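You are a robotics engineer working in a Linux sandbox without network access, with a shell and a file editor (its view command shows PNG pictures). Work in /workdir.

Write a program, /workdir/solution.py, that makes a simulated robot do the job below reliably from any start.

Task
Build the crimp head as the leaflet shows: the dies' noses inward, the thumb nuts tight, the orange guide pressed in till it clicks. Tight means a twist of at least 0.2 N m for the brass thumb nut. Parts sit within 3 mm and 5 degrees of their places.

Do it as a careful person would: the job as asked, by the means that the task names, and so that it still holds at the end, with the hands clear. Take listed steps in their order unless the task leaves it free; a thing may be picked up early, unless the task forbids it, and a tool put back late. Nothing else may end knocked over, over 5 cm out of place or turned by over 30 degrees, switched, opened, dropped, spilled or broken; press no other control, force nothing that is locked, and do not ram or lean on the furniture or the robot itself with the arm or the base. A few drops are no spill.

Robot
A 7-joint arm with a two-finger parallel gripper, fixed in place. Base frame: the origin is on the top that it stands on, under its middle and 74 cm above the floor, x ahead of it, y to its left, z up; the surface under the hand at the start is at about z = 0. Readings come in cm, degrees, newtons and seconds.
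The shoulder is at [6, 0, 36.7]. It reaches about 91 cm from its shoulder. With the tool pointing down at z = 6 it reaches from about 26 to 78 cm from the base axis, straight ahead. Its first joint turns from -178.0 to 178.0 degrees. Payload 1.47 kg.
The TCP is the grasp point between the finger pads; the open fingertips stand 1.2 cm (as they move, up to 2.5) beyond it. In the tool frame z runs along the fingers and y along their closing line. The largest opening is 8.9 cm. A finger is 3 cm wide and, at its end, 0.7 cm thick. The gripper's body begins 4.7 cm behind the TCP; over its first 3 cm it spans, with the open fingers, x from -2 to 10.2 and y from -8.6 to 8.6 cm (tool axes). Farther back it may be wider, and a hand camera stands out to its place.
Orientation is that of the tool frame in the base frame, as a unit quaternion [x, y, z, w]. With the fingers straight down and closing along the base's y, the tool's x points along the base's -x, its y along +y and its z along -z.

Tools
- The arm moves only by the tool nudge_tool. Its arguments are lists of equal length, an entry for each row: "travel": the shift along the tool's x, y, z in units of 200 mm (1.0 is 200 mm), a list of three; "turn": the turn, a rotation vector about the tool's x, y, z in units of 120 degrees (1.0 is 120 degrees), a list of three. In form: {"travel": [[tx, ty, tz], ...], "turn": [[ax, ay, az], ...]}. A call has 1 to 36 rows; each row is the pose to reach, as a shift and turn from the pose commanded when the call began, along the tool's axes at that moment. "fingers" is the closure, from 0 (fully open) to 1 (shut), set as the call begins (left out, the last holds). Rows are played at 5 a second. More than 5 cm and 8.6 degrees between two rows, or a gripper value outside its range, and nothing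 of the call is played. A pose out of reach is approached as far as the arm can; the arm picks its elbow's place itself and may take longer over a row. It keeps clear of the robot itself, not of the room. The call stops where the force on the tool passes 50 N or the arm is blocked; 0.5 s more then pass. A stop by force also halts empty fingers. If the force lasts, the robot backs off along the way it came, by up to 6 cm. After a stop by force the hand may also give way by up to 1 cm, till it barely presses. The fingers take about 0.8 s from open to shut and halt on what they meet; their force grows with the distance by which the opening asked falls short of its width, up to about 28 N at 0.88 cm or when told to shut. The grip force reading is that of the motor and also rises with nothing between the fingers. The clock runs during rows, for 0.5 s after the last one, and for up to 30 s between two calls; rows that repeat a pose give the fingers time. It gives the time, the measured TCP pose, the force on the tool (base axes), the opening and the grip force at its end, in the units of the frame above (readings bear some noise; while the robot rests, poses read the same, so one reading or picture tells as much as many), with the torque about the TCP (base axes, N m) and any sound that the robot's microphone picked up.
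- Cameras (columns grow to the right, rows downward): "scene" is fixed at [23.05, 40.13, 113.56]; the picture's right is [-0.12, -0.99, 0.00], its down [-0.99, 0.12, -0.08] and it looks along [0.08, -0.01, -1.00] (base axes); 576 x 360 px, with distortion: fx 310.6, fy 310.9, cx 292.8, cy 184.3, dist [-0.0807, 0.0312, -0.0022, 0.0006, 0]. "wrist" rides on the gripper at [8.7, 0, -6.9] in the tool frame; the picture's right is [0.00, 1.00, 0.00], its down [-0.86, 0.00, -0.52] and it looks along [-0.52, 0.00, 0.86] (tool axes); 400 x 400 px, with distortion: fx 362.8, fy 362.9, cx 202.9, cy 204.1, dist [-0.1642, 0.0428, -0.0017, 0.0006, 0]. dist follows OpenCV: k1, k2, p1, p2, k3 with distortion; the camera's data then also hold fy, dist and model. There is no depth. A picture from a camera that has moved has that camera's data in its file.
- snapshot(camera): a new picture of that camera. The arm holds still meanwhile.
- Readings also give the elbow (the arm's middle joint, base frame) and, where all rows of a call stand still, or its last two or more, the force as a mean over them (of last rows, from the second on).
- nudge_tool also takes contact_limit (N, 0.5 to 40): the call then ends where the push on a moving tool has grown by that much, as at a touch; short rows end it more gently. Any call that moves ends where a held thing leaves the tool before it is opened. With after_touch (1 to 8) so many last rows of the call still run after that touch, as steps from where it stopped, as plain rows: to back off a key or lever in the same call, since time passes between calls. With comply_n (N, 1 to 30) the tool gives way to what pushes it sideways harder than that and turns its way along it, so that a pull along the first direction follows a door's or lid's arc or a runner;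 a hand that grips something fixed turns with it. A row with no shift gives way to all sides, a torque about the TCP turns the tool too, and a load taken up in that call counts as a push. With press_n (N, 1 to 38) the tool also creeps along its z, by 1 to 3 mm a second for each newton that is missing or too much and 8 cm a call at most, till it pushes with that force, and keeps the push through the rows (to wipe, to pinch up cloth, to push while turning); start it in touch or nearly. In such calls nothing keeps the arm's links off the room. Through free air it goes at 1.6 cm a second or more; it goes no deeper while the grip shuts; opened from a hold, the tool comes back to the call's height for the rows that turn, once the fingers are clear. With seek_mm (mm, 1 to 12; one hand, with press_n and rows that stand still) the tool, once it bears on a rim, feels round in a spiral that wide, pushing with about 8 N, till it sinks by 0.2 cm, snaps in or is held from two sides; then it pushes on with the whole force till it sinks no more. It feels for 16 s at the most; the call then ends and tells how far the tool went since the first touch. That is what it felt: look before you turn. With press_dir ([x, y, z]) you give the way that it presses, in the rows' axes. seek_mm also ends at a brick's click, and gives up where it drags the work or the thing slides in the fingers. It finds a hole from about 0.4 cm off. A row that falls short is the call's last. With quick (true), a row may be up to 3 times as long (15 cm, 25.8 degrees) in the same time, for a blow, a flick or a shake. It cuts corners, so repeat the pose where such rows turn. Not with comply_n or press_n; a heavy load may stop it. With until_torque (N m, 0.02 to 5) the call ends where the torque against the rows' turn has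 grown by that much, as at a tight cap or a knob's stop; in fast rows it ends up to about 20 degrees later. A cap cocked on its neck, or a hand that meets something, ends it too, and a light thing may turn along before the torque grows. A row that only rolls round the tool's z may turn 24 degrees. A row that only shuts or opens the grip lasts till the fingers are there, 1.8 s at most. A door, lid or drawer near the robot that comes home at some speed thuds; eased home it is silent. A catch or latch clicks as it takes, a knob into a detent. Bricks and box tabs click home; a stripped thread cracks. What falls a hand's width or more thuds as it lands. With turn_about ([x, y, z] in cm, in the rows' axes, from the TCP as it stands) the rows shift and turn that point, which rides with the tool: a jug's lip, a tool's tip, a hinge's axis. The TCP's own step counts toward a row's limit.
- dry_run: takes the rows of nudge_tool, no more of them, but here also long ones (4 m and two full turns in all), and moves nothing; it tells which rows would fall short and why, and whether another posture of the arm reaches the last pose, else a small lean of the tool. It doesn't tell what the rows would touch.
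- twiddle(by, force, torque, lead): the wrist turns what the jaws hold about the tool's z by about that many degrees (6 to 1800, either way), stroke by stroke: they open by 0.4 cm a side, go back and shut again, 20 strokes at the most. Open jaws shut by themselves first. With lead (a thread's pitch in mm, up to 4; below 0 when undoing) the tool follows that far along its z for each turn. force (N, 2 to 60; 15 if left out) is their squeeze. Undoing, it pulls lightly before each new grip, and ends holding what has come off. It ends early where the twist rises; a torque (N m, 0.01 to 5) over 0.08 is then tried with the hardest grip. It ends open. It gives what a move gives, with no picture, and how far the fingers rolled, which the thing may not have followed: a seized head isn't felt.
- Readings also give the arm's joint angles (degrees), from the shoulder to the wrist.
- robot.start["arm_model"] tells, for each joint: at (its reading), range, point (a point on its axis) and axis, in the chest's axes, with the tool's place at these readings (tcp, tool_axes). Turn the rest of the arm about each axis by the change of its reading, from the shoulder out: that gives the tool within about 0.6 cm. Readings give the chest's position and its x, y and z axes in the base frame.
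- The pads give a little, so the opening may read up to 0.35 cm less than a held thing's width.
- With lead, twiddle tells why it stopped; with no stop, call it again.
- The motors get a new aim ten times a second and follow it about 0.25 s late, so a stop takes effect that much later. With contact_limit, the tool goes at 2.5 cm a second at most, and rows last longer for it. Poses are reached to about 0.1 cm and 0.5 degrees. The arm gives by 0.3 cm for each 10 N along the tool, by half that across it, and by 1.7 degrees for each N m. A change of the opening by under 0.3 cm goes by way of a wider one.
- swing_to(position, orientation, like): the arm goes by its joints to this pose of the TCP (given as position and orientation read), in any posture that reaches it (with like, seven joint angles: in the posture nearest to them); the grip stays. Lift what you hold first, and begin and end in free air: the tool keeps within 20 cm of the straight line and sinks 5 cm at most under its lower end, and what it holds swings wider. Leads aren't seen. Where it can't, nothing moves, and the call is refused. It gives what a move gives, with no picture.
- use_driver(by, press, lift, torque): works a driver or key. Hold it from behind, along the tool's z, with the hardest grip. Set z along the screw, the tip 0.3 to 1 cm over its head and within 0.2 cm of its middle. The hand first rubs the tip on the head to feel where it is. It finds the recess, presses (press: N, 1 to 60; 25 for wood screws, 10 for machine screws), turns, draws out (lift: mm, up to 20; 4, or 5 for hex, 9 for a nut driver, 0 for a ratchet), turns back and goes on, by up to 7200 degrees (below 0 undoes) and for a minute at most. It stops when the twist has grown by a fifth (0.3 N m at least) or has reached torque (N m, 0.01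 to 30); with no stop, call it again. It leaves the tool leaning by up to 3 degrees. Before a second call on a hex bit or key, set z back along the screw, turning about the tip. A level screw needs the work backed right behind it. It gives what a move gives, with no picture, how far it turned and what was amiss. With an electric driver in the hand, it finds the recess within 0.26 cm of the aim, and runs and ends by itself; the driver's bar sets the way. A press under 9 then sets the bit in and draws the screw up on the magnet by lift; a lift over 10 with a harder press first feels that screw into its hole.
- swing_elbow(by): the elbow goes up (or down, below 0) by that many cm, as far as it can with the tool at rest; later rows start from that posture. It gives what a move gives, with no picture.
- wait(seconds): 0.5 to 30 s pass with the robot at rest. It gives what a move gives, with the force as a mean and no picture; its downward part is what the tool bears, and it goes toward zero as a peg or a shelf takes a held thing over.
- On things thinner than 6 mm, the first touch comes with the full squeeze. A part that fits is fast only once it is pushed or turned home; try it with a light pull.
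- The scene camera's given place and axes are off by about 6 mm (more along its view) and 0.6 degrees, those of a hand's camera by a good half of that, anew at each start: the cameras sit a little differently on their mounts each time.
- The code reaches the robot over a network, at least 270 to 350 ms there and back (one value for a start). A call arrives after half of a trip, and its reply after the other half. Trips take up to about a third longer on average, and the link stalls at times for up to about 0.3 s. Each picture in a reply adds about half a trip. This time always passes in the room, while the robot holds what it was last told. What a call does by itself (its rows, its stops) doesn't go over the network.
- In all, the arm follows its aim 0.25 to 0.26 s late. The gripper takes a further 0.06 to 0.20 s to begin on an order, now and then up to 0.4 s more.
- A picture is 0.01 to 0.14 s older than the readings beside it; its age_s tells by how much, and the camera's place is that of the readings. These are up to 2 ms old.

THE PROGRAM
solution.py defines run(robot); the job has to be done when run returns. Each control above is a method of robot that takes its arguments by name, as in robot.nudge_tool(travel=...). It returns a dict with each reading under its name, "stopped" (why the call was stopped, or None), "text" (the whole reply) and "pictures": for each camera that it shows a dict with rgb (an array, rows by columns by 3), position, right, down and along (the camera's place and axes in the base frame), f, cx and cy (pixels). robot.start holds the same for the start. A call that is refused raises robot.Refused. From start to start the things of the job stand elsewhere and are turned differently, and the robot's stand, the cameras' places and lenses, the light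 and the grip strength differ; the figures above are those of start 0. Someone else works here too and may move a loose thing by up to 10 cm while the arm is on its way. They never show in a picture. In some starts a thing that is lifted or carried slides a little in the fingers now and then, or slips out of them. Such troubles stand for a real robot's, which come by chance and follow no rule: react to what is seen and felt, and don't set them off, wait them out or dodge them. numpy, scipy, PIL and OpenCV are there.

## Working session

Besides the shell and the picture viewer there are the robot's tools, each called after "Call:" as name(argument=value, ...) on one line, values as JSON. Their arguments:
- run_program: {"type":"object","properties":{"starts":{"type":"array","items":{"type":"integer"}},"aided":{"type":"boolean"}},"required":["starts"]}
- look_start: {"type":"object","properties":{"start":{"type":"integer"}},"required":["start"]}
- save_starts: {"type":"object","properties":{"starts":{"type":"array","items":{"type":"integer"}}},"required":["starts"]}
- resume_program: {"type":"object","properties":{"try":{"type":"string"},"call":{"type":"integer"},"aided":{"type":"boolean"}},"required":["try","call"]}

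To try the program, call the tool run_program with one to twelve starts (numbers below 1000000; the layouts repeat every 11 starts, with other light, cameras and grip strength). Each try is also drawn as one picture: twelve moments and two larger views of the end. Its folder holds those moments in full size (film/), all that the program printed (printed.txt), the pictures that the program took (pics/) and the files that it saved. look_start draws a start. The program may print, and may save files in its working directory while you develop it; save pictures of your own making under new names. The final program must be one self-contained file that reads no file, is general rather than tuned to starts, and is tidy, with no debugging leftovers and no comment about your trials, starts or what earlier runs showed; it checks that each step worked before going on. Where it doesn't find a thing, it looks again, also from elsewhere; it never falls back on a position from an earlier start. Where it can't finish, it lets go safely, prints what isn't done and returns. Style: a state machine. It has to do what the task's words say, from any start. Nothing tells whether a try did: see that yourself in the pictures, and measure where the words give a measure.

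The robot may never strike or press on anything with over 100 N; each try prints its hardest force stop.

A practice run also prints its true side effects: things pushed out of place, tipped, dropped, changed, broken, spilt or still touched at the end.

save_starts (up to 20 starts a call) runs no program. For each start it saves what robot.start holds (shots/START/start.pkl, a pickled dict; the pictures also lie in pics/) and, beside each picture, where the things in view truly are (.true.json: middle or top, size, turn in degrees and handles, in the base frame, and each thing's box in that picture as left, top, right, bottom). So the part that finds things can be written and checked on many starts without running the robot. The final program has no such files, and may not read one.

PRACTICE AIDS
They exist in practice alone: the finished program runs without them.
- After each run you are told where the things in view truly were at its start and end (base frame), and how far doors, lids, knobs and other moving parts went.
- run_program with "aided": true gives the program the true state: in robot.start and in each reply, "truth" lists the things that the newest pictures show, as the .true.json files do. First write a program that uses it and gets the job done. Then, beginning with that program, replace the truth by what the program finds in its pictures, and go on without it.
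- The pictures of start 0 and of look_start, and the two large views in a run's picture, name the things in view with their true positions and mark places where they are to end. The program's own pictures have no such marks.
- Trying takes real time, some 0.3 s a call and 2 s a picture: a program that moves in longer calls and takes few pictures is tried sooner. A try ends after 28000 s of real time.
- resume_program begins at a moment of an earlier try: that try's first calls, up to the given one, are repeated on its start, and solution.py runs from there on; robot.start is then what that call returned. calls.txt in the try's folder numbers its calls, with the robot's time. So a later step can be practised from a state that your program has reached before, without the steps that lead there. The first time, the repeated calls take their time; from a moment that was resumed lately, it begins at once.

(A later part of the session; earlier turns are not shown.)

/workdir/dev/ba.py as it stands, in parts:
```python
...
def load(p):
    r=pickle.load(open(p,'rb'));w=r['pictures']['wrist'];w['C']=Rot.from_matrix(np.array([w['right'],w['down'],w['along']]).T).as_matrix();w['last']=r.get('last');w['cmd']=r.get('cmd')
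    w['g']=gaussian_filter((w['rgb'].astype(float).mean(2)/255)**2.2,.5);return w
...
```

```bash
cd /workdir; ls; ls src dev runs; cat src/a_base.py; cat dev/build.sh; cat dev/rec.py
```

```text
dev
pics
runs
shots
solution.py
src
start0
view
dev:
ba.py
ba0.pkl
build.sh
ex1.py
ex2.py
ex3.py
geo.py
kin.py
lib0.py
lib1.py
mont.py
rec.py
rect.py
rect2.py
sol.py
t_scene.py

runs:
002_start1
003_start10
004_start0
007_start11
007_start12
007_start13
007_start15
007_start16
007_start17
007_start18
007_start20
007_start21
007_start41
007_start47

src:
a_base.py
b_picture.py
c_arm.py
"""Builds the crimp head in the leaflet's order: bush, dies, cover, thumb nuts, guide.

Lengths are in cm and angles in degrees. A pose is a 4 x 4 matrix. A part's own frame has its
origin in the middle of its foot and z up; a die's nose points along its -x.
"""
from dataclasses import dataclass, field
from functools import cached_property

import cv2
import numpy as np
from scipy import ndimage
from scipy.spatial.transform import Rotation

# ---------------------------------------------------------------------------------- poses

X, Y, Z = np.eye(3)


def shift(*offset):
    pose = np.eye(4)
    pose[:3, 3] = np.ravel(offset)
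    return pose


def turn(axis, angle):
    x, y, z = axis
    cross = np.array([[0, -z, y], [z, 0, -x], [-y, x, 0]])
    pose = np.eye(4)
    pose[:3, :3] += np.sin(np.radians(angle)) * cross + (1 - np.cos(np.radians(angle))) * cross @ cross
    return pose


def twist(values):
    """The pose of a shift (first three values) and a rotation vector (last three)."""
    angle = np.linalg.norm(values[3:])
    return shift(values[:3]) @ turn(np.divide(values[3:], angle) if angle else Z, angle)


def frame(position, axes):
    pose = shift(position)
    pose[:3, :3] = Rotation.from_matrix(axes).as_matrix()
    return pose


def inverse(pose):
    back = np.eye(4)
    back[:3, :3] = pose[:3, :3].T
    back[:3, 3] = -pose[:3, 3] @ pose[:3, :3]
    return back


def carry(pose, points):
    return np.asarray(points) @ pose[:3, :3].T + pose[:3, 3]


def rotation_vector(pose):
    return Rotation.from_matrix(pose[:3, :3]).as_rotvec(degrees=True)


def wrap(angle, period=360):
    return (angle + period / 2) % period - period / 2


def bearing(vector):
    return np.degrees(np.arctan2(vector[1], vector[0]))


def heading(pose):
    """The turn about the vertical, read from the pose's y axis, which a lean leaves level."""
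    return wrap(bearing(pose[:3, 1]) - 90)


def tilt(pose):
    return np.degrees(np.arccos(np.clip(pose[2, 2], -1, 1)))


def spoke(angle):
    angle = np.radians(angle)
    return np.stack([np.cos(angle), np.sin(angle), np.zeros_like(angle)], -1)


def gap(a, b):
    """The level distance between two poses."""
    return np.linalg.norm(a[:2, 3] - b[:2, 3])


def raised(pose, by):
    return shift(0, 0, by) @ pose


def pointing_down(yaw, lean=0.0):
    """The tool's attitude with its camera on the side opposite to yaw; a positive lean lowers the camera."""
    return turn(Z, yaw) @ turn(Y, 180 - lean)


# ---------------------------------------------------------------------------------- shapes

class Prism:
    """A convex outline drawn out along z."""

    def __init__(self, outline, low, high, radius=None):
        self.outline = np.array(outline, float)
        self.low, self.high, self.radius = low, high, radius
        sides = np.roll(self.outline, -1, 0) - self.outline
        normals = np.c_[sides[:, 1], -sides[:, 0], np.zeros(len(sides))]
        normals /= np.linalg.norm(normals, axis=1)[:, None]
        self.normals = np.vstack([normals, Z, -Z])
        self.offsets = np.r_[(normals[:, :2] * self.outline).sum(1), high, -low]
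        self.corners = np.vstack([np.c_[self.outline, np.full(len(sides), z)] for z in (low, high)])

    def distance(self, points):
        return (points @ self.normals.T - self.offsets).max(-1)

    def hides(self, points, eye, margin):
        """Which points the prism, grown by margin, hides from the eye."""
        outside = points @ self.normals.T - self.offsets - margin
        rate = (eye - points) @ self.normals.T
        cut = -outside / np.where(abs(rate) < 1e-9, 1e-9, rate)
        return np.where(rate < 0, cut, 0).max(1).clip(0) < np.where(rate >= 0, cut, 1).min(1).clip(None, 1)


def box(x0, x1, y0, y1, low, high):
    return Prism([(x0, y0), (x1, y0), (x1, y1), (x0, y1)], low, high)


def drum(radius, low, high, centre=(0, 0)):
    return Prism(radius * spoke(np.arange(0, 360, 11.25))[:, :2] + centre, low, high, radius)


# The housing, in a frame on the bench under its middle with x along a slot.
DECK = 3.33
POCKET_FLOOR = 2.2
SLOT_INNER, SLOT_OUTER, SLOT_HALF_WIDTH = 1.55, 4.285, 0.67
BORE_RADIUS, DECK_RADIUS = 1.05, 6.4
SHOULDER, STUD_TOP = 5.62, 7.22
STUDS = 5.2 * spoke(np.array([30.0, 150.0, 270.0]))
SLOT_ANGLES = np.arange(0.0, 360.0, 60.0)
HOUSING = ([box(-7.5, 7.5, -7.5, 7.5, 0, 0.6), drum(DECK_RADIUS, 0.6, DECK)]
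           + [drum(0.55, DECK, SHOULDER, stud[:2]) for stud in STUDS]
           + [drum(0.3, SHOULDER, STUD_TOP, stud[:2]) for stud in STUDS])

# The robot's own stand and camera pole, in the base frame.
STAND = [box(-14, 14.3, -13.5, 21.3, 6.5, 10.3), drum(11.0, 0, 6.5), drum(4.8, 10, 120, (-10, 17)),
         drum(7.0, 10, 45, (6, 0))]
ARM_AXIS = np.array([6.0, 0.0, 0.0])

# The gripper, in the tool frame.
OPEN = 8.89
CAMERA_MOUNT = shift(8.665, 0, -6.925) @ turn(Y, -31.1) @ turn(Z, 90)


def fingertip(width):
    """How far beyond the TCP the fingers end: their links swing forward as they close."""
    return np.sqrt(5.5 ** 2 - (width / 2 - 0.89) ** 2) - 3.0


def finger_shapes(width):
    tip, pad = fingertip(width), width / 2
    steps = [(1.5, 0.0, 0.68, 3.8, 0.0), (1.0, 0.6, 1.35, 3.8, 1.15), (1.6, 0.0, 2.0, 5.0, 3.6),
             (1.6, 0.0, 3.6, 7.5, 5.0)]
    return [box(-half, half, *sorted([side * (pad + inner), side * (pad + outer)]), tip - far, tip - near)
            for side in (-1, 1) for half, inner, outer, far, near in steps]


#!/bin/bash
# usage: build.sh [extra files appended]
cd /workdir; cat src/[a-z]_*.py > dev/sol.py; cat dev/sol.py "$@" > solution.py


class Recorder:
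    """Development only: logs every call and reply."""
    def __init__(s,robot):
        import pickle; s._r=robot; s.start=robot.start; s.Refused=robot.Refused; s._f=open('log.pkl','wb'); pickle.dump(('start',{},robot.start),s._f); s.n=0
    def __getattr__(s,name):
        import pickle
        def call(**k):
            s.n+=1
            try: r=getattr(s._r,name)(**k)
            except s._r.Refused as e:
                print('   [%d] REFUSED'%s.n,name,e); pickle.dump((name,k,{'refused':str(e)}),s._f); raise
            pickle.dump((name,k,r),s._f); s._f.flush()
            odd=[l for l in r['text'].split('\n') if not l.startswith(('time','position','orientation','wrist_force','torque:','width','finger_force','joint','elbow','chest','taken','stops so far','every row'))]
            if odd: print('   [%d] %s t=%s p=%s w=%s F=%s:'%(s.n,name,r.get('time'),r.get('position'),r.get('width'),r.get('wrist_force')),' | '.join(odd).replace("the force on the tool changed by as much as was asked; the commanded pose now lies on the row's line, as far along as the tool got",'touch'))
            return r
        return call
```

```bash
cd /workdir; cat src/b_picture.py; cat src/c_arm.py; cat dev/ex3.py; nproc; free -g
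```

```text
# ---------------------------------------------------------------------------------- pictures

class Picture:
    """A picture with its camera; a wrist picture also knows the tool's pose and the opening."""

    def __init__(self, data, width=None, mount_error=np.eye(4)):
        self.rgb = np.asarray(data['rgb'], np.float32)
        self.size = self.rgb.shape[:2]
        self.focal = np.array([data['f'], data.get('fy', data['f'])])
        self.centre = np.array([data['cx'], data['cy']])
        self.distortion = np.array(data.get('dist', np.zeros(5)), float)
        self.given = frame(data['position'], np.c_[data['right'], data['down'], data['along']])
        self.tool = self.given @ inverse(CAMERA_MOUNT)
        self.width = width
        self.camera = self.given @ mount_error

    @property
    def eye(self):
        return self.camera[:3, 3]

    def project(self, points):
        local = (np.asarray(points) - self.eye) @ self.camera[:3, :3]
        depth = np.maximum(local[..., 2], 1e-3)
        x, y = (local[..., 0] / depth).clip(-1.6, 1.6), (local[..., 1] / depth).clip(-1.6, 1.6)
        k1, k2, p1, p2, k3 = self.distortion
        r = x * x + y * y
        near = np.minimum(r, 1.4)
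        radial = 1 + near * (k1 + near * (k2 + near * k3))
        return np.stack([x * radial + 2 * p1 * x * y + p2 * (r + 2 * x * x),
                         y * radial + 2 * p2 * x * y + p1 * (r + 2 * y * y)], -1) * self.focal + self.centre

    def on_level(self, pixel, height):
        """The point at that height which the pixel shows."""
        flat = cv2.undistortPoints(((pixel - self.centre) / self.focal).reshape(1, 1, 2), np.eye(3), self.distortion)
        ray = self.camera[:3, :3] @ np.r_[flat.ravel(), 1]
        return self.eye + ray * (height - self.eye[2]) / min(ray[2], -0.05)

    def within(self, pixels, margin=0):
        return ((pixels >= margin) & (pixels <= np.array(self.size[::-1]) - 1 - margin)).all(-1)

    def sample(self, layer, points, outside=0.0):
        pixels = self.project(points)
        values = ndimage.map_coordinates(layer, [pixels[..., 1], pixels[..., 0]], order=1, output=np.float32)
        return np.where(self.within(pixels), values, outside).astype(np.float32)

    def cover_of(self, shapes, pose, grow=0):
        """The pixels that these shapes cover."""
        mask = np.zeros(self.size, np.uint8)
        for shape in shapes:
            corners = carry(pose, shape.corners)
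            ahead = (corners - self.eye) @ self.camera[:3, 2] > 1
            if ahead.sum() > 2:
                hull = cv2.convexHull(np.int32(16 * self.project(corners[ahead])))
                cv2.fillConvexPoly(mask, hull, 1, shift=4)
        return cv2.dilate(mask, disc(grow)) > 0

    @cached_property
    def fingers(self):
        if self.width is None:
            return np.zeros(self.size, bool)
        return self.cover_of(finger_shapes(self.width), self.tool, grow=3)

    @cached_property
    def light(self):
        return cv2.GaussianBlur(self.rgb.mean(2), (0, 0), 0.7)

    @cached_property
    def chroma(self):
        """Red and blue against green, as logarithms."""
        logs = np.log(cv2.GaussianBlur(self.rgb, (0, 0), 0.9) + 6)
        return logs[..., [0, 2]] - logs[..., [1]]

    @cached_property
    def greenness(self):
        red, blue = self.chroma[..., 0], self.chroma[..., 1]
        return np.where((red < 0) & (blue < 0.02), -(red + blue) / 2, 0)


def disc(radius):
    return cv2.getStructuringElement(cv2.MORPH_ELLIPSE, (2 * radius + 1,) * 2)


def ramp(values, zero, one):
    return np.clip((values - zero) / (one - zero), 0, 1)


def level_grid(centre, reach, step, height):
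    offsets = np.arange(-reach, reach + step / 2, step)
    xs, ys = np.meshgrid(centre[0] + offsets, centre[1] + offsets)
    return np.dstack([xs, ys, np.full_like(xs, height)])


def find_edges(picture, layers, points, across, reach, signed=False):
    """Looks for the picture's edge near each point, in the direction of the 3-D vectors across.

    across is a pair (tangents, outward hints). Gives the pixels found, the unit normals and the edges' strengths.
    """
    tangents, outward = across
    pixels = picture.project(points)
    along = picture.project(points + 0.01 * tangents) - pixels
    along /= np.linalg.norm(along, axis=1)[:, None] + 1e-12
    normals = np.c_[-along[:, 1], along[:, 0]]
    normals *= np.where(((picture.project(points + 0.01 * outward) - pixels) * normals).sum(1) < 0, -1, 1)[:, None]
    steps = np.arange(-reach - 1, reach + 1.01, 0.25)
    spots = (pixels[:, None, None] + normals[:, None, None] * steps[:, None, None]
             + along[:, None, None] * np.array([-1.0, 0.0, 1.0])[:, None])
    profiles = np.stack([ndimage.map_coordinates(layer, [spots[..., 1], spots[..., 0]], order=1, mode='nearest').mean(2)
                         for layer in layers], -1)
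    slopes = profiles[:, 6:] - profiles[:, :-6]
    slopes = slopes[..., 0] if signed else np.linalg.norm(slopes, axis=2)
    steps = steps[3:-3]
    before, here, after = slopes[:, :-2], slopes[:, 1:-1], slopes[:, 2:]
    peaks = np.where((here >= before) & (here > after), here, 0)
    rows, best = np.arange(len(points)), (peaks * (1 - 0.5 * (steps[1:-1] / (reach + 0.5)) ** 2)).argmax(1)
    before, here, after = before[rows, best], here[rows, best], after[rows, best]
    offsets = steps[best + 1] + 0.25 * np.clip((before - after) / (2 * (before - 2 * here + after) - 1e-9), -1, 1)
    strengths = np.where(picture.within(pixels, reach + 2), peaks[rows, best], 0)
    return pixels + normals * offsets[:, None], normals, strengths


def solve(misses, values, spreads, scale):
    """Robust least squares of misses(values) in pixels; the values are held near zero by their spreads."""
    values = np.array(values, float)
    for _ in range(4):
        errors = misses(values)
        slopes = np.stack([(misses(values + 1e-3 * unit) - errors) / 1e-3 for unit in np.eye(len(values))], 1)
        weights = 1 / (1 + (errors / scale) ** 2)
        prior = 1 / np.square(spreads)
        values -= np.linalg.solve(slopes.T @ (slopes * weights[:, None]) + np.diag(prior),
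                                  slopes.T @ (errors * weights) + prior * values)
    return values


# ---------------------------------------------------------------------------------- the housing

def deck_pattern(points):
    """1 where the housing's deck is solid, 0 in its slots and its bore."""
    solid = np.linalg.norm(points[..., :2], axis=-1) > BORE_RADIUS
    for angle in SLOT_ANGLES:
        out, side = points @ spoke(angle), points @ spoke(angle + 90)
        solid &= ~((out > SLOT_INNER) & (out < SLOT_OUTER) & (abs(side) < SLOT_HALF_WIDTH))
    return solid.astype(np.float32)


def spot_housing(picture, centre, reach, step):
    """The pose (its turn only up to 60 degrees) and the match of the best star of slots on green."""
    ground = level_grid(centre, reach + 5, step, DECK)
    light = picture.sample(picture.light, ground) + np.indices(ground.shape[:2], np.float32).sum(0) % 2 * 2
    patch = level_grid((0, 0), 4.8, step, 0)
    half = len(patch) // 2
    green = picture.sample(ramp(picture.greenness, 0.06, 0.16), ground * [1, 1, 0])
    radii = np.linalg.norm(level_grid((0, 0), 14, step, 0), axis=2)
    ring = ((radii > 11) & (radii < 14)).astype(np.float32)
    on_bench = ramp(cv2.filter2D(green, -1, ring / ring.sum()), 0.1, 0.3)[half:-half, half:-half]
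    best = (None, 0)
    for yaw in np.arange(0, 60, 3):
        pattern = cv2.GaussianBlur(deck_pattern(carry(turn(Z, -yaw), patch)), (0, 0), 0.25 / step)
        match = cv2.matchTemplate(light, pattern, cv2.TM_CCOEFF_NORMED) * on_bench
        row, column = np.unravel_index(match.argmax(), match.shape)
        if match.max() > best[1]:
            best = (shift(*ground[row + half, column + half, :2], 0) @ turn(Z, yaw), match.max())
    return best


def deck_edges():
    """Points on the rims of the slots and the bore, with the directions toward the lighter deck."""
    points, outward = [], []
    for angle in SLOT_ANGLES:
        out, side = spoke(angle), spoke(angle + 90)
        for sign in (-1, 1):
            for radius in np.linspace(SLOT_INNER + 0.3, SLOT_OUTER - 0.3, 8):
                points.append(radius * out + sign * SLOT_HALF_WIDTH * side)
                outward.append(sign * side)
            for across in np.linspace(-0.45, 0.45, 4):
                points.append((SLOT_OUTER if sign > 0 else SLOT_INNER) * out + across * side)
                outward.append(sign * out)
    for radius, sign, count in ((BORE_RADIUS, 1, 24), (DECK_RADIUS, -1, 72)):
        rays = spoke(np.linspace(0, 360, count, endpoint=False))
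        points.extend(radius * rays)
        outward.extend(sign * rays)
    return np.array(points) + DECK * Z, np.array(outward)


def calibrate(pictures, housing):
    """Fits the housing's pose and the wrist camera's mounting error to the deck's edges in all pictures.

    Gives both, and the share of the edges that were found where the fit puts them.
    """
    points, outward = deck_edges()
    layers = [[(picture.light / 255) ** 2.2] for picture in pictures]

    def place(values):
        for picture in pictures:
            picture.camera = picture.given @ twist(values[4:])
        return housing @ shift(values[:3]) @ turn(Z, values[3])

    def misses(values):
        world = carry(place(values), points)
        return np.concatenate([((picture.project(world[seen]) - pixels[seen]) * normals[seen]).sum(1)
                               for picture, (pixels, normals, seen) in zip(pictures, found)])

    values = np.zeros(10)
    for reach in (9, 9, 6, 4, 3, 2):
        pose = place(values)
        hints = outward @ pose[:3, :3].T
        found = []
        for picture, layer in zip(pictures, layers):
            pixels, normals, strengths = find_edges(picture, layer, carry(pose, points), (np.cross(hints, Z), hints),
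                                                    reach, signed=True)
            found.append((pixels, normals, strengths > 0.25 * np.median(strengths)))
        values = solve(misses, values, [9, 9, 0.3, 20, 1, 1, 0.5, 1, 1, 1], reach / 6)
    share = (abs(misses(values)) < 0.7).sum() / (len(points) * len(pictures))
    return place(values), twist(values[4:]), share


def orient_housing(pictures, housing):
    """Of the six turns that the slots allow, the one at which the studs and the square plate match too."""
    def stud_contrast(pose):
        spots = (STUDS[:, None, None] + 0.4 * spoke(np.arange(0.0, 360, 45))[:, None]
                 + np.linspace(DECK + 0.3, SHOULDER, 5)[:, None] * Z)
        return sum(np.std(picture.sample(picture.light, carry(pose, stud)))
                   for picture in pictures for stud in spots if picture.within(picture.project(carry(pose, stud))).all())

    def plate_green(pose):
        corners = np.vstack([radius * spoke(np.array([45.0, 135, 225, 315])) for radius in (8.3, 8.8, 9.3)]) + 0.6 * Z
        return sum(picture.sample(picture.greenness, carry(pose, corners)).sum() for picture in pictures)

    housing = max((housing @ turn(Z, angle) for angle in (0, 60)), key=stud_contrast)
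    return min((housing @ turn(Z, angle) for angle in (0, 120, 240)), key=plate_green)


# ---------------------------------------------------------------------------------- the arm

class Kinematics:
    """The arm's model, to choose postures with the elbow up and away from the walls."""

    def __init__(self, start):
        model, chest = start['arm_model'], np.array(start['chest position'])
        self.axes = np.array(model['axis']) / np.linalg.norm(model['axis'], axis=1)[:, None]
        self.points = np.array(model['point']) + chest
        self.rest = np.array(model['at'])
        self.tool = frame(np.array(model['tcp']) + chest, np.array(model['tool_axes']).T)

    def forward(self, joints):
        pose, points, axes = np.eye(4), [], []
        for axis, point, angle in zip(self.axes, self.points, joints - self.rest):
            axes.append(pose[:3, :3] @ axis)
            points.append(carry(pose, point))
            step = turn(axis, angle)
            step[:3, 3] = point - step[:3, :3] @ point
            pose = pose @ step
        return pose @ self.tool, np.array(points), np.array(axes)

    def posture(self, goal):
        """Joint angles for this tool pose in an easy posture, or None."""
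        azimuth = bearing(goal[:3, 3] - ARM_AXIS)
        for roll in (0, 45, -45):
            joints = np.array([azimuth, 15, 0, 130, roll, 35, wrist_roll(goal)])
            for step in range(45):
                pose, points, axes = self.forward(joints)
                error = np.r_[goal[:3, 3] - pose[:3, 3], 20 * np.radians(rotation_vector(goal @ inverse(pose)))]
                if np.linalg.norm(error) < 0.02:
                    break
                slopes = np.vstack([np.cross(axes, pose[:3, 3] - points).T, 20 * axes.T])
                stiffness = np.array([0.05, 0.05, 2.0, 1e4 if joints[3] >= 179 and step > 8 else 0.05, 0.1, 0.05, 0.05])
                pull = np.radians(joints) * [0, 0, 1.0 if step < 10 else 0, 0, 0, 0, 0]
                change = np.degrees(np.linalg.solve(slopes.T @ slopes + np.diag(stiffness), slopes.T @ error - pull))
                joints += change * min(1, 20 / max(abs(change).max(), 1e-9))
                joints[3] = np.clip(joints[3], 36, 179)
            else:
                if joints[3] < 90:
                    return None
                continue
            if joints[1] > -30 and abs(joints[2]) < 30 and abs(joints[4]) < 100 and abs(joints[6]) < 163:
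                return joints
        return None


def wrist_roll(pose):
    """About the last joint's angle at this tool pose: 0 with the camera facing away from the robot."""
    return wrap(bearing(pose[:3, 3] - ARM_AXIS) - heading(pose) - 180)


def aimed_at(target, distance, yaw, pitch):
    """The tool pose at which the wrist camera sees the target from that far, pitch degrees below the level."""
    attitude = pointing_down(yaw, 58.9 - pitch)
    camera = attitude @ CAMERA_MOUNT
    return shift(target - distance * camera[:3, 2] - camera[:3, 3]) @ attitude


class Arm:
    """Moves the tool in the base frame and keeps the newest readings."""

    def __init__(self, robot):
        self.robot = robot
        self.kinematics = Kinematics(robot.start)
        self.reading = robot.start
        self.bias = np.zeros(3)
        self.mount_error = np.eye(4)

    @property
    def pose(self):
        return frame(np.array(self.reading['position']) - self.bias,
                     Rotation.from_quat(self.reading['orientation']).as_matrix())

    @property
    def width(self):
        return self.reading['width']

    def look(self):
        data = self.robot.snapshot(camera='wrist')['pictures']['wrist']
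        return Picture(data, self.width, self.mount_error)

    def swing(self, goal):
        """Goes through free air to the goal, in the easy posture. Tells whether it got there."""
        joints = self.kinematics.posture(goal)
        if joints is None:
            return False
        try:
            self.reading = self.robot.swing_to(position=(goal[:3, 3] + self.bias).tolist(), like=joints.tolist(),
                                               orientation=Rotation.from_matrix(goal[:3, :3]).as_quat().tolist())
        except self.robot.Refused:
            return False
        return not self.reading['stopped']

    def rows(self, poses):
        steps = [inverse(self.pose) @ pose for pose in poses]
        return {'travel': [(step[:3, 3] / 20).tolist() for step in steps],
                'turn': [(rotation_vector(step) / 120).tolist() for step in steps]}

    def play(self, poses, **options):
        """Plays these poses as rows. Tells whether nothing stopped the tool."""
        for first in range(0, len(poses), 36):
            self.reading = self.robot.nudge_tool(**self.rows(poses[first:first + 36]), **options)
            if self.reading['stopped']:
                return False
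        return True

    def move(self, *goals, step=3.5, **options):
        poses, start = [], self.pose
        for goal in goals:
            poses += line(start, goal, step)
            start = goal
        return self.play(poses, **options)

    def settle(self, goal, tolerance=0.03):
        """Goes to the goal, and corrects what the readings show is missing."""
        for _ in range(4):
            if not self.move(goal, goal):
                return False
            error = inverse(self.pose) @ goal
            if np.linalg.norm(error[:3, 3]) < tolerance and np.linalg.norm(rotation_vector(error)) < 0.25:
                break
        return True

    def feel_to(self, goal, limit=4.0, step=0.5):
        """Goes toward the goal until the tool touches something. Tells whether it arrived untouched."""
        return self.move(goal, step=step, contact_limit=limit)

    def set_opening(self, width):
        self.play([self.pose], fingers=float(np.clip(1 - width / OPEN, 0, 1)))


def line(start, goal, step):
    """Poses on the straight way to the goal, turning the way round that the last joint allows."""
    swing = wrap(bearing(goal[:3, 3] - ARM_AXIS) - bearing(start[:3, 3] - ARM_AXIS))
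    spin = swing + wrist_roll(start) - wrist_roll(goal)
    if abs(wrap(spin)) < 12:
        spin = wrap(spin)
    rest = rotation_vector(inverse(turn(Z, spin) @ start) @ goal)
    way = goal[:3, 3] - start[:3, 3]
    count = int(np.ceil(max(np.linalg.norm(way) / step, (abs(spin) + np.linalg.norm(rest)) / 7.5, 1)))
    attitude = frame(np.zeros(3), start[:3, :3])
    return [shift(start[:3, 3] + share * way) @ turn(Z, share * spin) @ attitude @ twist(np.r_[0, 0, 0, share * rest])
            for share in np.arange(1, count + 1) / count]


def run(robot):
    np.set_printoptions(precision=2,suppress=True)
    robot=Recorder(robot);arm=Arm(robot)
    scene=Picture(robot.start['pictures']['scene'])
    h,m=spot_housing(scene,(35,10),50,.3)
    if m<.7:
        g=level_grid((35,10),60,2,0).reshape(-1,3);r=np.linalg.norm(g-ARM_AXIS,axis=1);g=g[(scene.sample(scene.greenness,g)>.16)&(r>25)&(r<75)]
        h=shift(ARM_AXIS+38*spoke(bearing(np.median(g,0)-ARM_AXIS)))
    arm.move(raised(arm.pose,max(0,36-arm.pose[2,3])))
    az=bearing(h[:3,3]-ARM_AXIS)
    print(m,h[:3,3],arm.swing(aimed_at(h[:3,3],46,az+180,72)),arm.reading['joint angles'])
    p=arm.look();h,m=spot_housing(p,h[:2,3],25,.2);print(m,h[:3,3])
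    az=bearing(h[:3,3]-ARM_AXIS);P=[]
    for dy,d,e in [(180,21,83),(90,19,59),(-80,21,48),(-150,30,66)]:
        print(arm.swing(aimed_at(h[:3,3]+DECK*Z,d,az+dy,e)),arm.reading['joint angles'],arm.reading['time']);P.append(arm.look());print(arm.pose[:3,3]-P[-1].tool[:3,3],rotation_vector(inverse(arm.pose)@P[-1].tool))
    h,e,sh=calibrate(P,h);h=orient_housing(P,h);print('CAL',h[:3,3],heading(h),e[:3,3],rotation_vector(e),sh)
    for r,da,d,e in [(24,-24,48,65),(46,-22,45,85),(68,-14,44,90),(68,14,44,90),(46,22,45,85),(24,24,48,65)]:
        print(arm.swing(aimed_at(ARM_AXIS+r*spoke(az+da),d,az+da+180,e)),arm.reading['joint angles'],arm.reading['time']);arm.look()
2
               total        used        free      shared  buff/cache   available
Mem:               3           0           3           0           0           3
Swap:              0           0           0
```

View /workdir/start0/pics/000_scene.png

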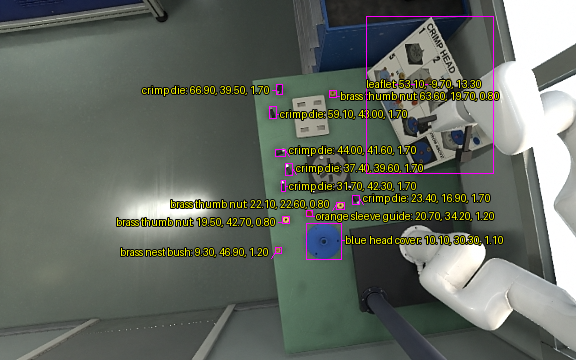

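```bash
cd /workdir; ls view runs/007_start11 runs/007_start11/pics; python3 -c "
import pickle,json
f=open('runs/007_start11/log.pkl','rb')
L=[]
while True:
    try: L.append(pickle.load(f))
    except EOFError: break
print([ (n,list(r.keys())) for n,k,r in L[:4]])
print(json.dumps(L[0][2]['truth'],indent=0)[:3500])
"; cat dev/mont.py; cat dev/geo.py | head -50
```

```text
runs/007_start11:
calls.txt
film
film.png
log.pkl
pics
printed.txt
solution.py

runs/007_start11/pics:
000_scene.json
000_scene.png
000_wrist.json
000_wrist.png
003_wrist.json
003_wrist.png
006_wrist.json
006_wrist.png
009_wrist.json
009_wrist.png
011_wrist.json
011_wrist.png
014_wrist.json
014_wrist.png
016_wrist.json
016_wrist.png
018_wrist.json
018_wrist.png
021_wrist.json
021_wrist.png
023_wrist.json
023_wrist.png
026_wrist.json
026_wrist.png
028_wrist.json
028_wrist.png

view:
a.png
b.png
sc.png
wr.png
[('start', ['stopped', 'text', 'time', 'position', 'orientation', 'wrist_force', 'torque', 'width', 'finger_force', 'joint angles', 'elbow', 'chest position', 'chest axes', 'truth', 'pictures', 'arm_model']), ('nudge_tool', ['stopped', 'text', 'time', 'position', 'orientation', 'wrist_force', 'torque', 'width', 'finger_force', 'joint angles', 'elbow', "joints allow a turn about the tool's z of", 'chest position', 'chest axes', 'truth', 'pictures']), ('swing_to', ['stopped', 'text', 'time', 'position', 'orientation', 'wrist_force', 'torque', 'width', 'finger_force', 'joint angles', 'elbow', 'chest position', 'chest axes', 'truth', 'pictures']), ('snapshot', ['stopped', 'text', 'taken', 'truth', 'pictures'])]
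[
{
"name": "brass nest bush",
"centre": [
9.2,
46.9,
1.2
],
"size": [
2.0,
2.0,
2.3
],
"yaw": -53.0,
"tilt": 0,
"foot_top_z": [
0.0,
2.3
]
},
{
"name": "crimp die",
"centre": [
59.1,
43.0,
1.7
],
"size": [
3.6,
1.2,
3.4
],
"yaw": -167.0,
"tilt": 0,
"foot_top_z": [
0.0,
3.4
]
},
{
"name": "crimp die",
"centre": [
31.7,
42.3,
1.7
],
"size": [
3.6,
1.2,
3.4
],
"yaw": 179.0,
"tilt": 0,
"foot_top_z": [
0.0,
3.4
]
},
{
"name": "crimp die",
"centre": [
66.9,
39.5,
1.7
],
"size": [
3.6,
1.2,
3.4
],
"yaw": -27.0,
"tilt": 0,
"foot_top_z": [
0.0,
3.4
]
},
{
"name": "crimp die",
"centre": [
44.0,
41.6,
1.7
],
"size": [
3.6,
1.2,
3.4
],
"yaw": 104.0,
"tilt": 0,
"foot_top_z": [
0.0,
3.4
]
},
{
"name": "crimp die",
"centre": [
37.4,
39.6,
1.7
],
"size": [
3.6,
1.2,
3.4
],
"yaw": -161.0,
"tilt": 0,
"foot_top_z": [
0.0,
3.4
]
},
{
"name": "crimp die",
"centre": [
23.4,
16.9,
1.7
],
"size": [
3.6,
1.2,
3.4
],
"yaw": 21.0,
"tilt": 0,
"foot_top_z": [
0.0,
3.4
]
},
{
"name": "blue head cover",
"centre": [
10.1,
30.3,
1.1
],
"size": [
12.8,
12.8,
2.2
],
"yaw": 174.0,
"tilt": 0,
"foot_top_z": [
0.0,
2.2
]
},
{
"name": "brass thumb nut",
"centre": [
63.6,
19.7,
0.8
],
"size": [
2.6,
2.6,
1.6
],
"yaw": -109.0,
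"tilt": 0,
"foot_top_z": [
0.0,
1.6
]
},
{
"name": "brass thumb nut",
"centre": [
22.1,
22.6,
0.8
],
"size": [
2.6,
2.6,
1.6
],
"yaw": -112.0,
"tilt": 0,
"foot_top_z": [
0.0,
1.6
]
},
{
"name": "brass thumb nut",
"centre": [
19.5,
42.7,
0.8
],
"size": [
2.6,
2.6,
1.6
],
"yaw": 86.0,
"tilt": 0,
"foot_top_z": [
0.0,
1.6
]
},
{
"name": "orange sleeve guide",
"centre": [
20.7,
34.2,
1.2
],
"size": [
2.2,
2.2,
2.4
],
"yaw": -44.0,
"tilt": 0,
"foot_top_z": [
0.0,
2.4
]
}
]
import cv2,numpy as np,pickle
S=[pickle.load(open(f'shots/{i}/start.pkl','rb')) for i in range(11)]
sc=[s['pictures']['scene']['rgb'][:,:,::-1].copy() for s in S]
wr=[s['pictures']['wrist']['rgb'][:,:,::-1].copy() for s in S]
for i in range(11):
    cv2.putText(sc[i],str(i),(5,25),0,1,(0,255,255),2);cv2.putText(wr[i],str(i),(5,25),0,1,(0,255,255),2)
    print(i,S[i]['position'],S[i]['orientation'],S[i]['joint angles'],S[i]['pictures']['scene']['position'],S[i]['pictures']['scene']['along'],S[i]['pictures']['scene']['f'],S[i]['pictures']['wrist']['f'],S[i]['pictures']['wrist']['position'], sc[i].shape, wr[i].shape)
sc.append(sc[0]*0);wr.append(wr[0]*0)
cv2.imwrite('view/sc.png',np.vstack([np.hstack(sc[i*3:i*3+3]) for i in range(4)]))
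cv2.imwrite('view/wr.png',np.vstack([np.hstack(wr[i*4:i*4+4]) for i in range(3)]))
import numpy as np,cv2
def KD(c): return np.array([[c['f'],0,c['cx']],[0,c['fy'],c['cy']],[0,0,1]]),np.array(c['dist'],float)
def axes(c): return np.array([c['right'],c['down'],c['along']]).T
def unproj(c,uv,z):
    K,D=KD(c);n=cv2.undistortPoints(np.array(uv,float).reshape(-1,1,2),K,D).reshape(-1,2)
    d=np.c_[n,np.ones(len(n))]@axes(c).T
    return c['position']+d*((z-c['position'][2])/d[:,2])[:,None]
```

```bash
cd /workdir; cat > dev/logs.py <<'EOF'
import pickle,sys,numpy as np,cv2
sys.path.insert(0,'/workdir/dev')
def load(d):
    f=open(d+'/log.pkl','rb');L=[]
    while True:
        try: L.append(pickle.load(f))
        except EOFError: break
    return L
def shots(L):
    "list of (data,width,truth,index)"
    out=[];w=L[0][2]['width']
    for i,(n,k,r) in enumerate(L):
        if 'width' in r: w=r['width']
        if n=='snapshot' and 'wrist' in r.get('pictures',{}): out.append((r['pictures']['wrist'],w,r.get('truth'),i))
    return out
def mont(ims,cols,path,scale=1):
    ims=[np.ascontiguousarray(np.clip(i,0,255).astype(np.uint8)) for i in ims]
    h=max(i.shape[0] for i in ims);w=max(i.shape[1] for i in ims)
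    ims=[np.pad(i,((0,h-i.shape[0]),(0,w-i.shape[1]),(0,0))) for i in ims]
    while len(ims)%cols: ims.append(ims[0]*0)
    m=np.vstack([np.hstack(ims[i:i+cols]) for i in range(0,len(ims),cols)])
    if scale!=1: m=cv2.resize(m,None,fx=scale,fy=scale,interpolation=cv2.INTER_CUBIC if scale>1 else cv2.INTER_AREA)
    cv2.imwrite(path,m[:,:,::-1])
EOF
python3 -c "
import sys;sys.path.insert(0,'dev')
from logs import *
ims=[]
for s in (11,15):
    S=shots(load(f'runs/007_start{s}'))
    ims+=[d['rgb'] for d,w,t,i in S[5:]]
mont(ims,4,'view/a.png')
"
```

```text
(no output)
```

View /workdir/view/a.png

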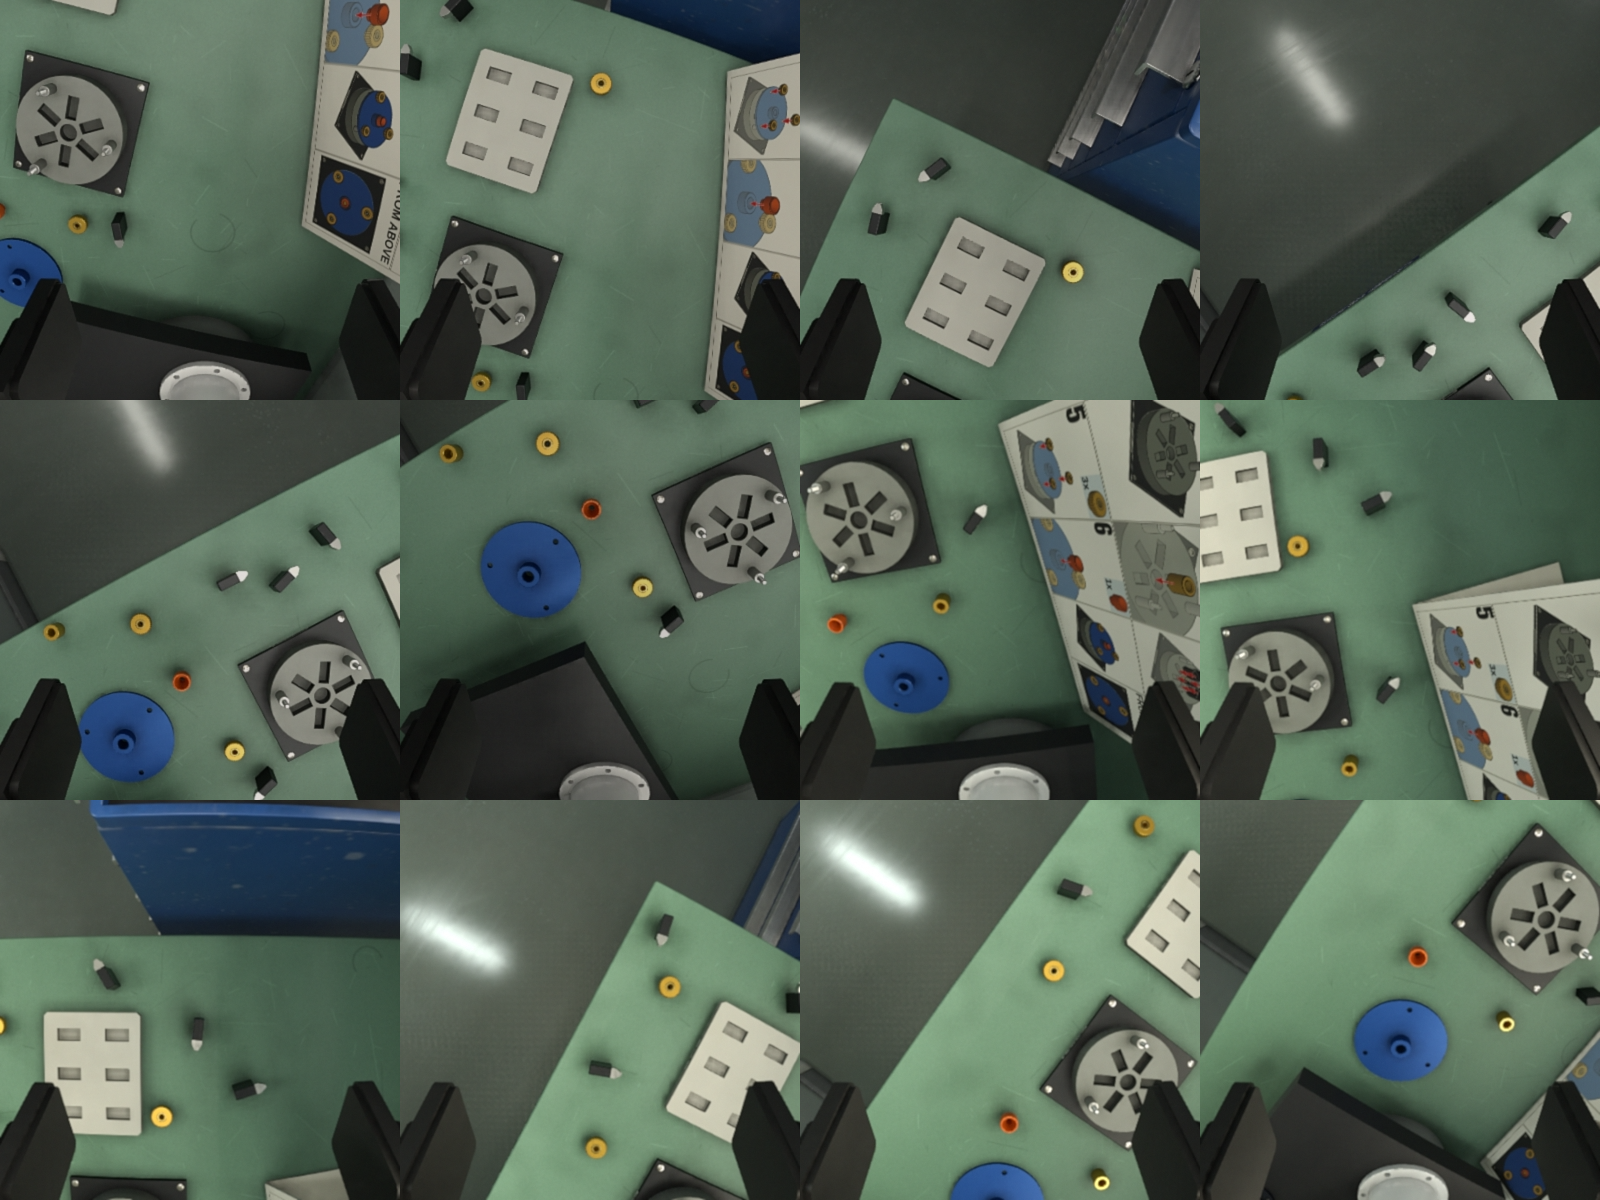

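```bash
cd /workdir; python3 -c "
import sys;sys.path.insert(0,'dev')
from logs import *
import json
T={}
for s in (11,12,13,47,15,16,17,18,41,20,21):
    L=load(f'runs/007_start{s}')
    things=[]
    for n,k,r in L:
        for t in r.get('truth',[]) or []:
            if not any(u['name']==t['name'] and np.linalg.norm(np.subtract(u['centre'],t['centre']))<.5 for u in things): things.append(t)
    T[s]=things
    print(s,s%11,len(things),' '.join('%s:%.0f'%(t['name'].split()[-1][:3],np.hypot(t['centre'][0]-6,t['centre'][1])) for t in sorted(things,key=lambda t:t['name'])))
json.dump(T,open('dev/truth007.json','w'))
print([t for t in T[11] if 'die' not in t['name'] and 'nut' not in t['name']])
"
```

```text
11 0 15 cov:31 bus:47 nut:61 nut:28 nut:45 die:68 die:49 die:73 die:56 die:51 die:24 lea:48 lid:83 bot:83 gui:37
12 1 15 cov:18 bus:24 nut:50 nut:46 nut:39 die:52 die:50 die:69 die:58 die:68 die:47 lea:38 lid:93 bot:93 gui:42
13 2 14 cov:15 bus:49 nut:77 nut:38 nut:37 die:48 die:73 die:42 die:71 die:35 die:44 lea:43 bot:96 gui:30
47 3 14 cov:18 bus:56 nut:49 nut:58 nut:60 die:71 die:45 die:74 die:50 die:76 die:64 lea:61 bot:100 gui:27
15 4 13 cov:19 bus:27 nut:55 nut:71 nut:51 die:61 die:77 die:37 die:73 die:65 die:59 lea:33 gui:32
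16 5 14 cov:16 bus:53 nut:48 nut:76 nut:75 die:50 die:51 die:32 die:53 die:62 die:26 lea:44 bot:89 gui:42
17 6 13 cov:18 bus:41 nut:37 nut:33 nut:55 die:61 die:65 die:52 die:31 die:40 die:34 lea:41 gui:45
18 7 14 cov:29 bus:44 nut:62 nut:63 nut:73 die:56 die:36 die:66 die:39 die:71 die:55 lea:36 bot:84 gui:45
41 8 15 cov:21 bus:44 nut:71 nut:43 nut:22 die:66 die:50 die:36 die:47 die:58 die:52 lea:49 lid:97 bot:97 gui:17
20 9 14 cov:32 bus:44 nut:48 nut:78 nut:53 die:76 die:37 die:53 die:60 die:73 die:28 lea:38 bot:88 gui:29
21 10 15 cov:18 bus:47 nut:53 nut:29 nut:42 die:49 die:67 die:30 die:56 die:34 die:43 lea:42 lid:89 bot:89 gui:44
[{'name': 'brass nest bush', 'centre': [9.2, 46.9, 1.2], 'size': [2.0, 2.0, 2.3], 'yaw': -53.0, 'tilt': 0, 'foot_top_z': [0.0, 2.3]}, {'name': 'blue head cover', 'centre': [10.1, 30.3, 1.1], 'size': [12.8, 12.8, 2.2], 'yaw': 174.0, 'tilt': 0, 'foot_top_z': [0.0, 2.2]}, {'name': 'orange sleeve guide', 'centre': [20.7, 34.2, 1.2], 'size': [2.2, 2.2, 2.4], 'yaw': -44.0, 'tilt': 0, 'foot_top_z': [0.0, 2.4]}, {'name': 'leaflet', 'centre': [53.1, -9.7, 13.3], 'size': [42.0, 19.3, 26.5], 'yaw': -163.0, 'tilt': 0, 'foot_top_z': [0.0, 26.5]}, {'name': 'motor oil bottle', 'centre': [89.0, -5.0, 33.2], 'size': [11.7, 5.8, 22.3], 'yaw': -170.0, 'tilt': 0, 'foot_top_z': [22.0, 44.3]}, {'name': 'lid', 'centre': [89.0, -5.0, 43.6], 'size': [4.0, 4.0, 2.2], 'yaw': -170.0, 'tilt': 0, 'foot_top_z': [42.5, 44.7]}]
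```

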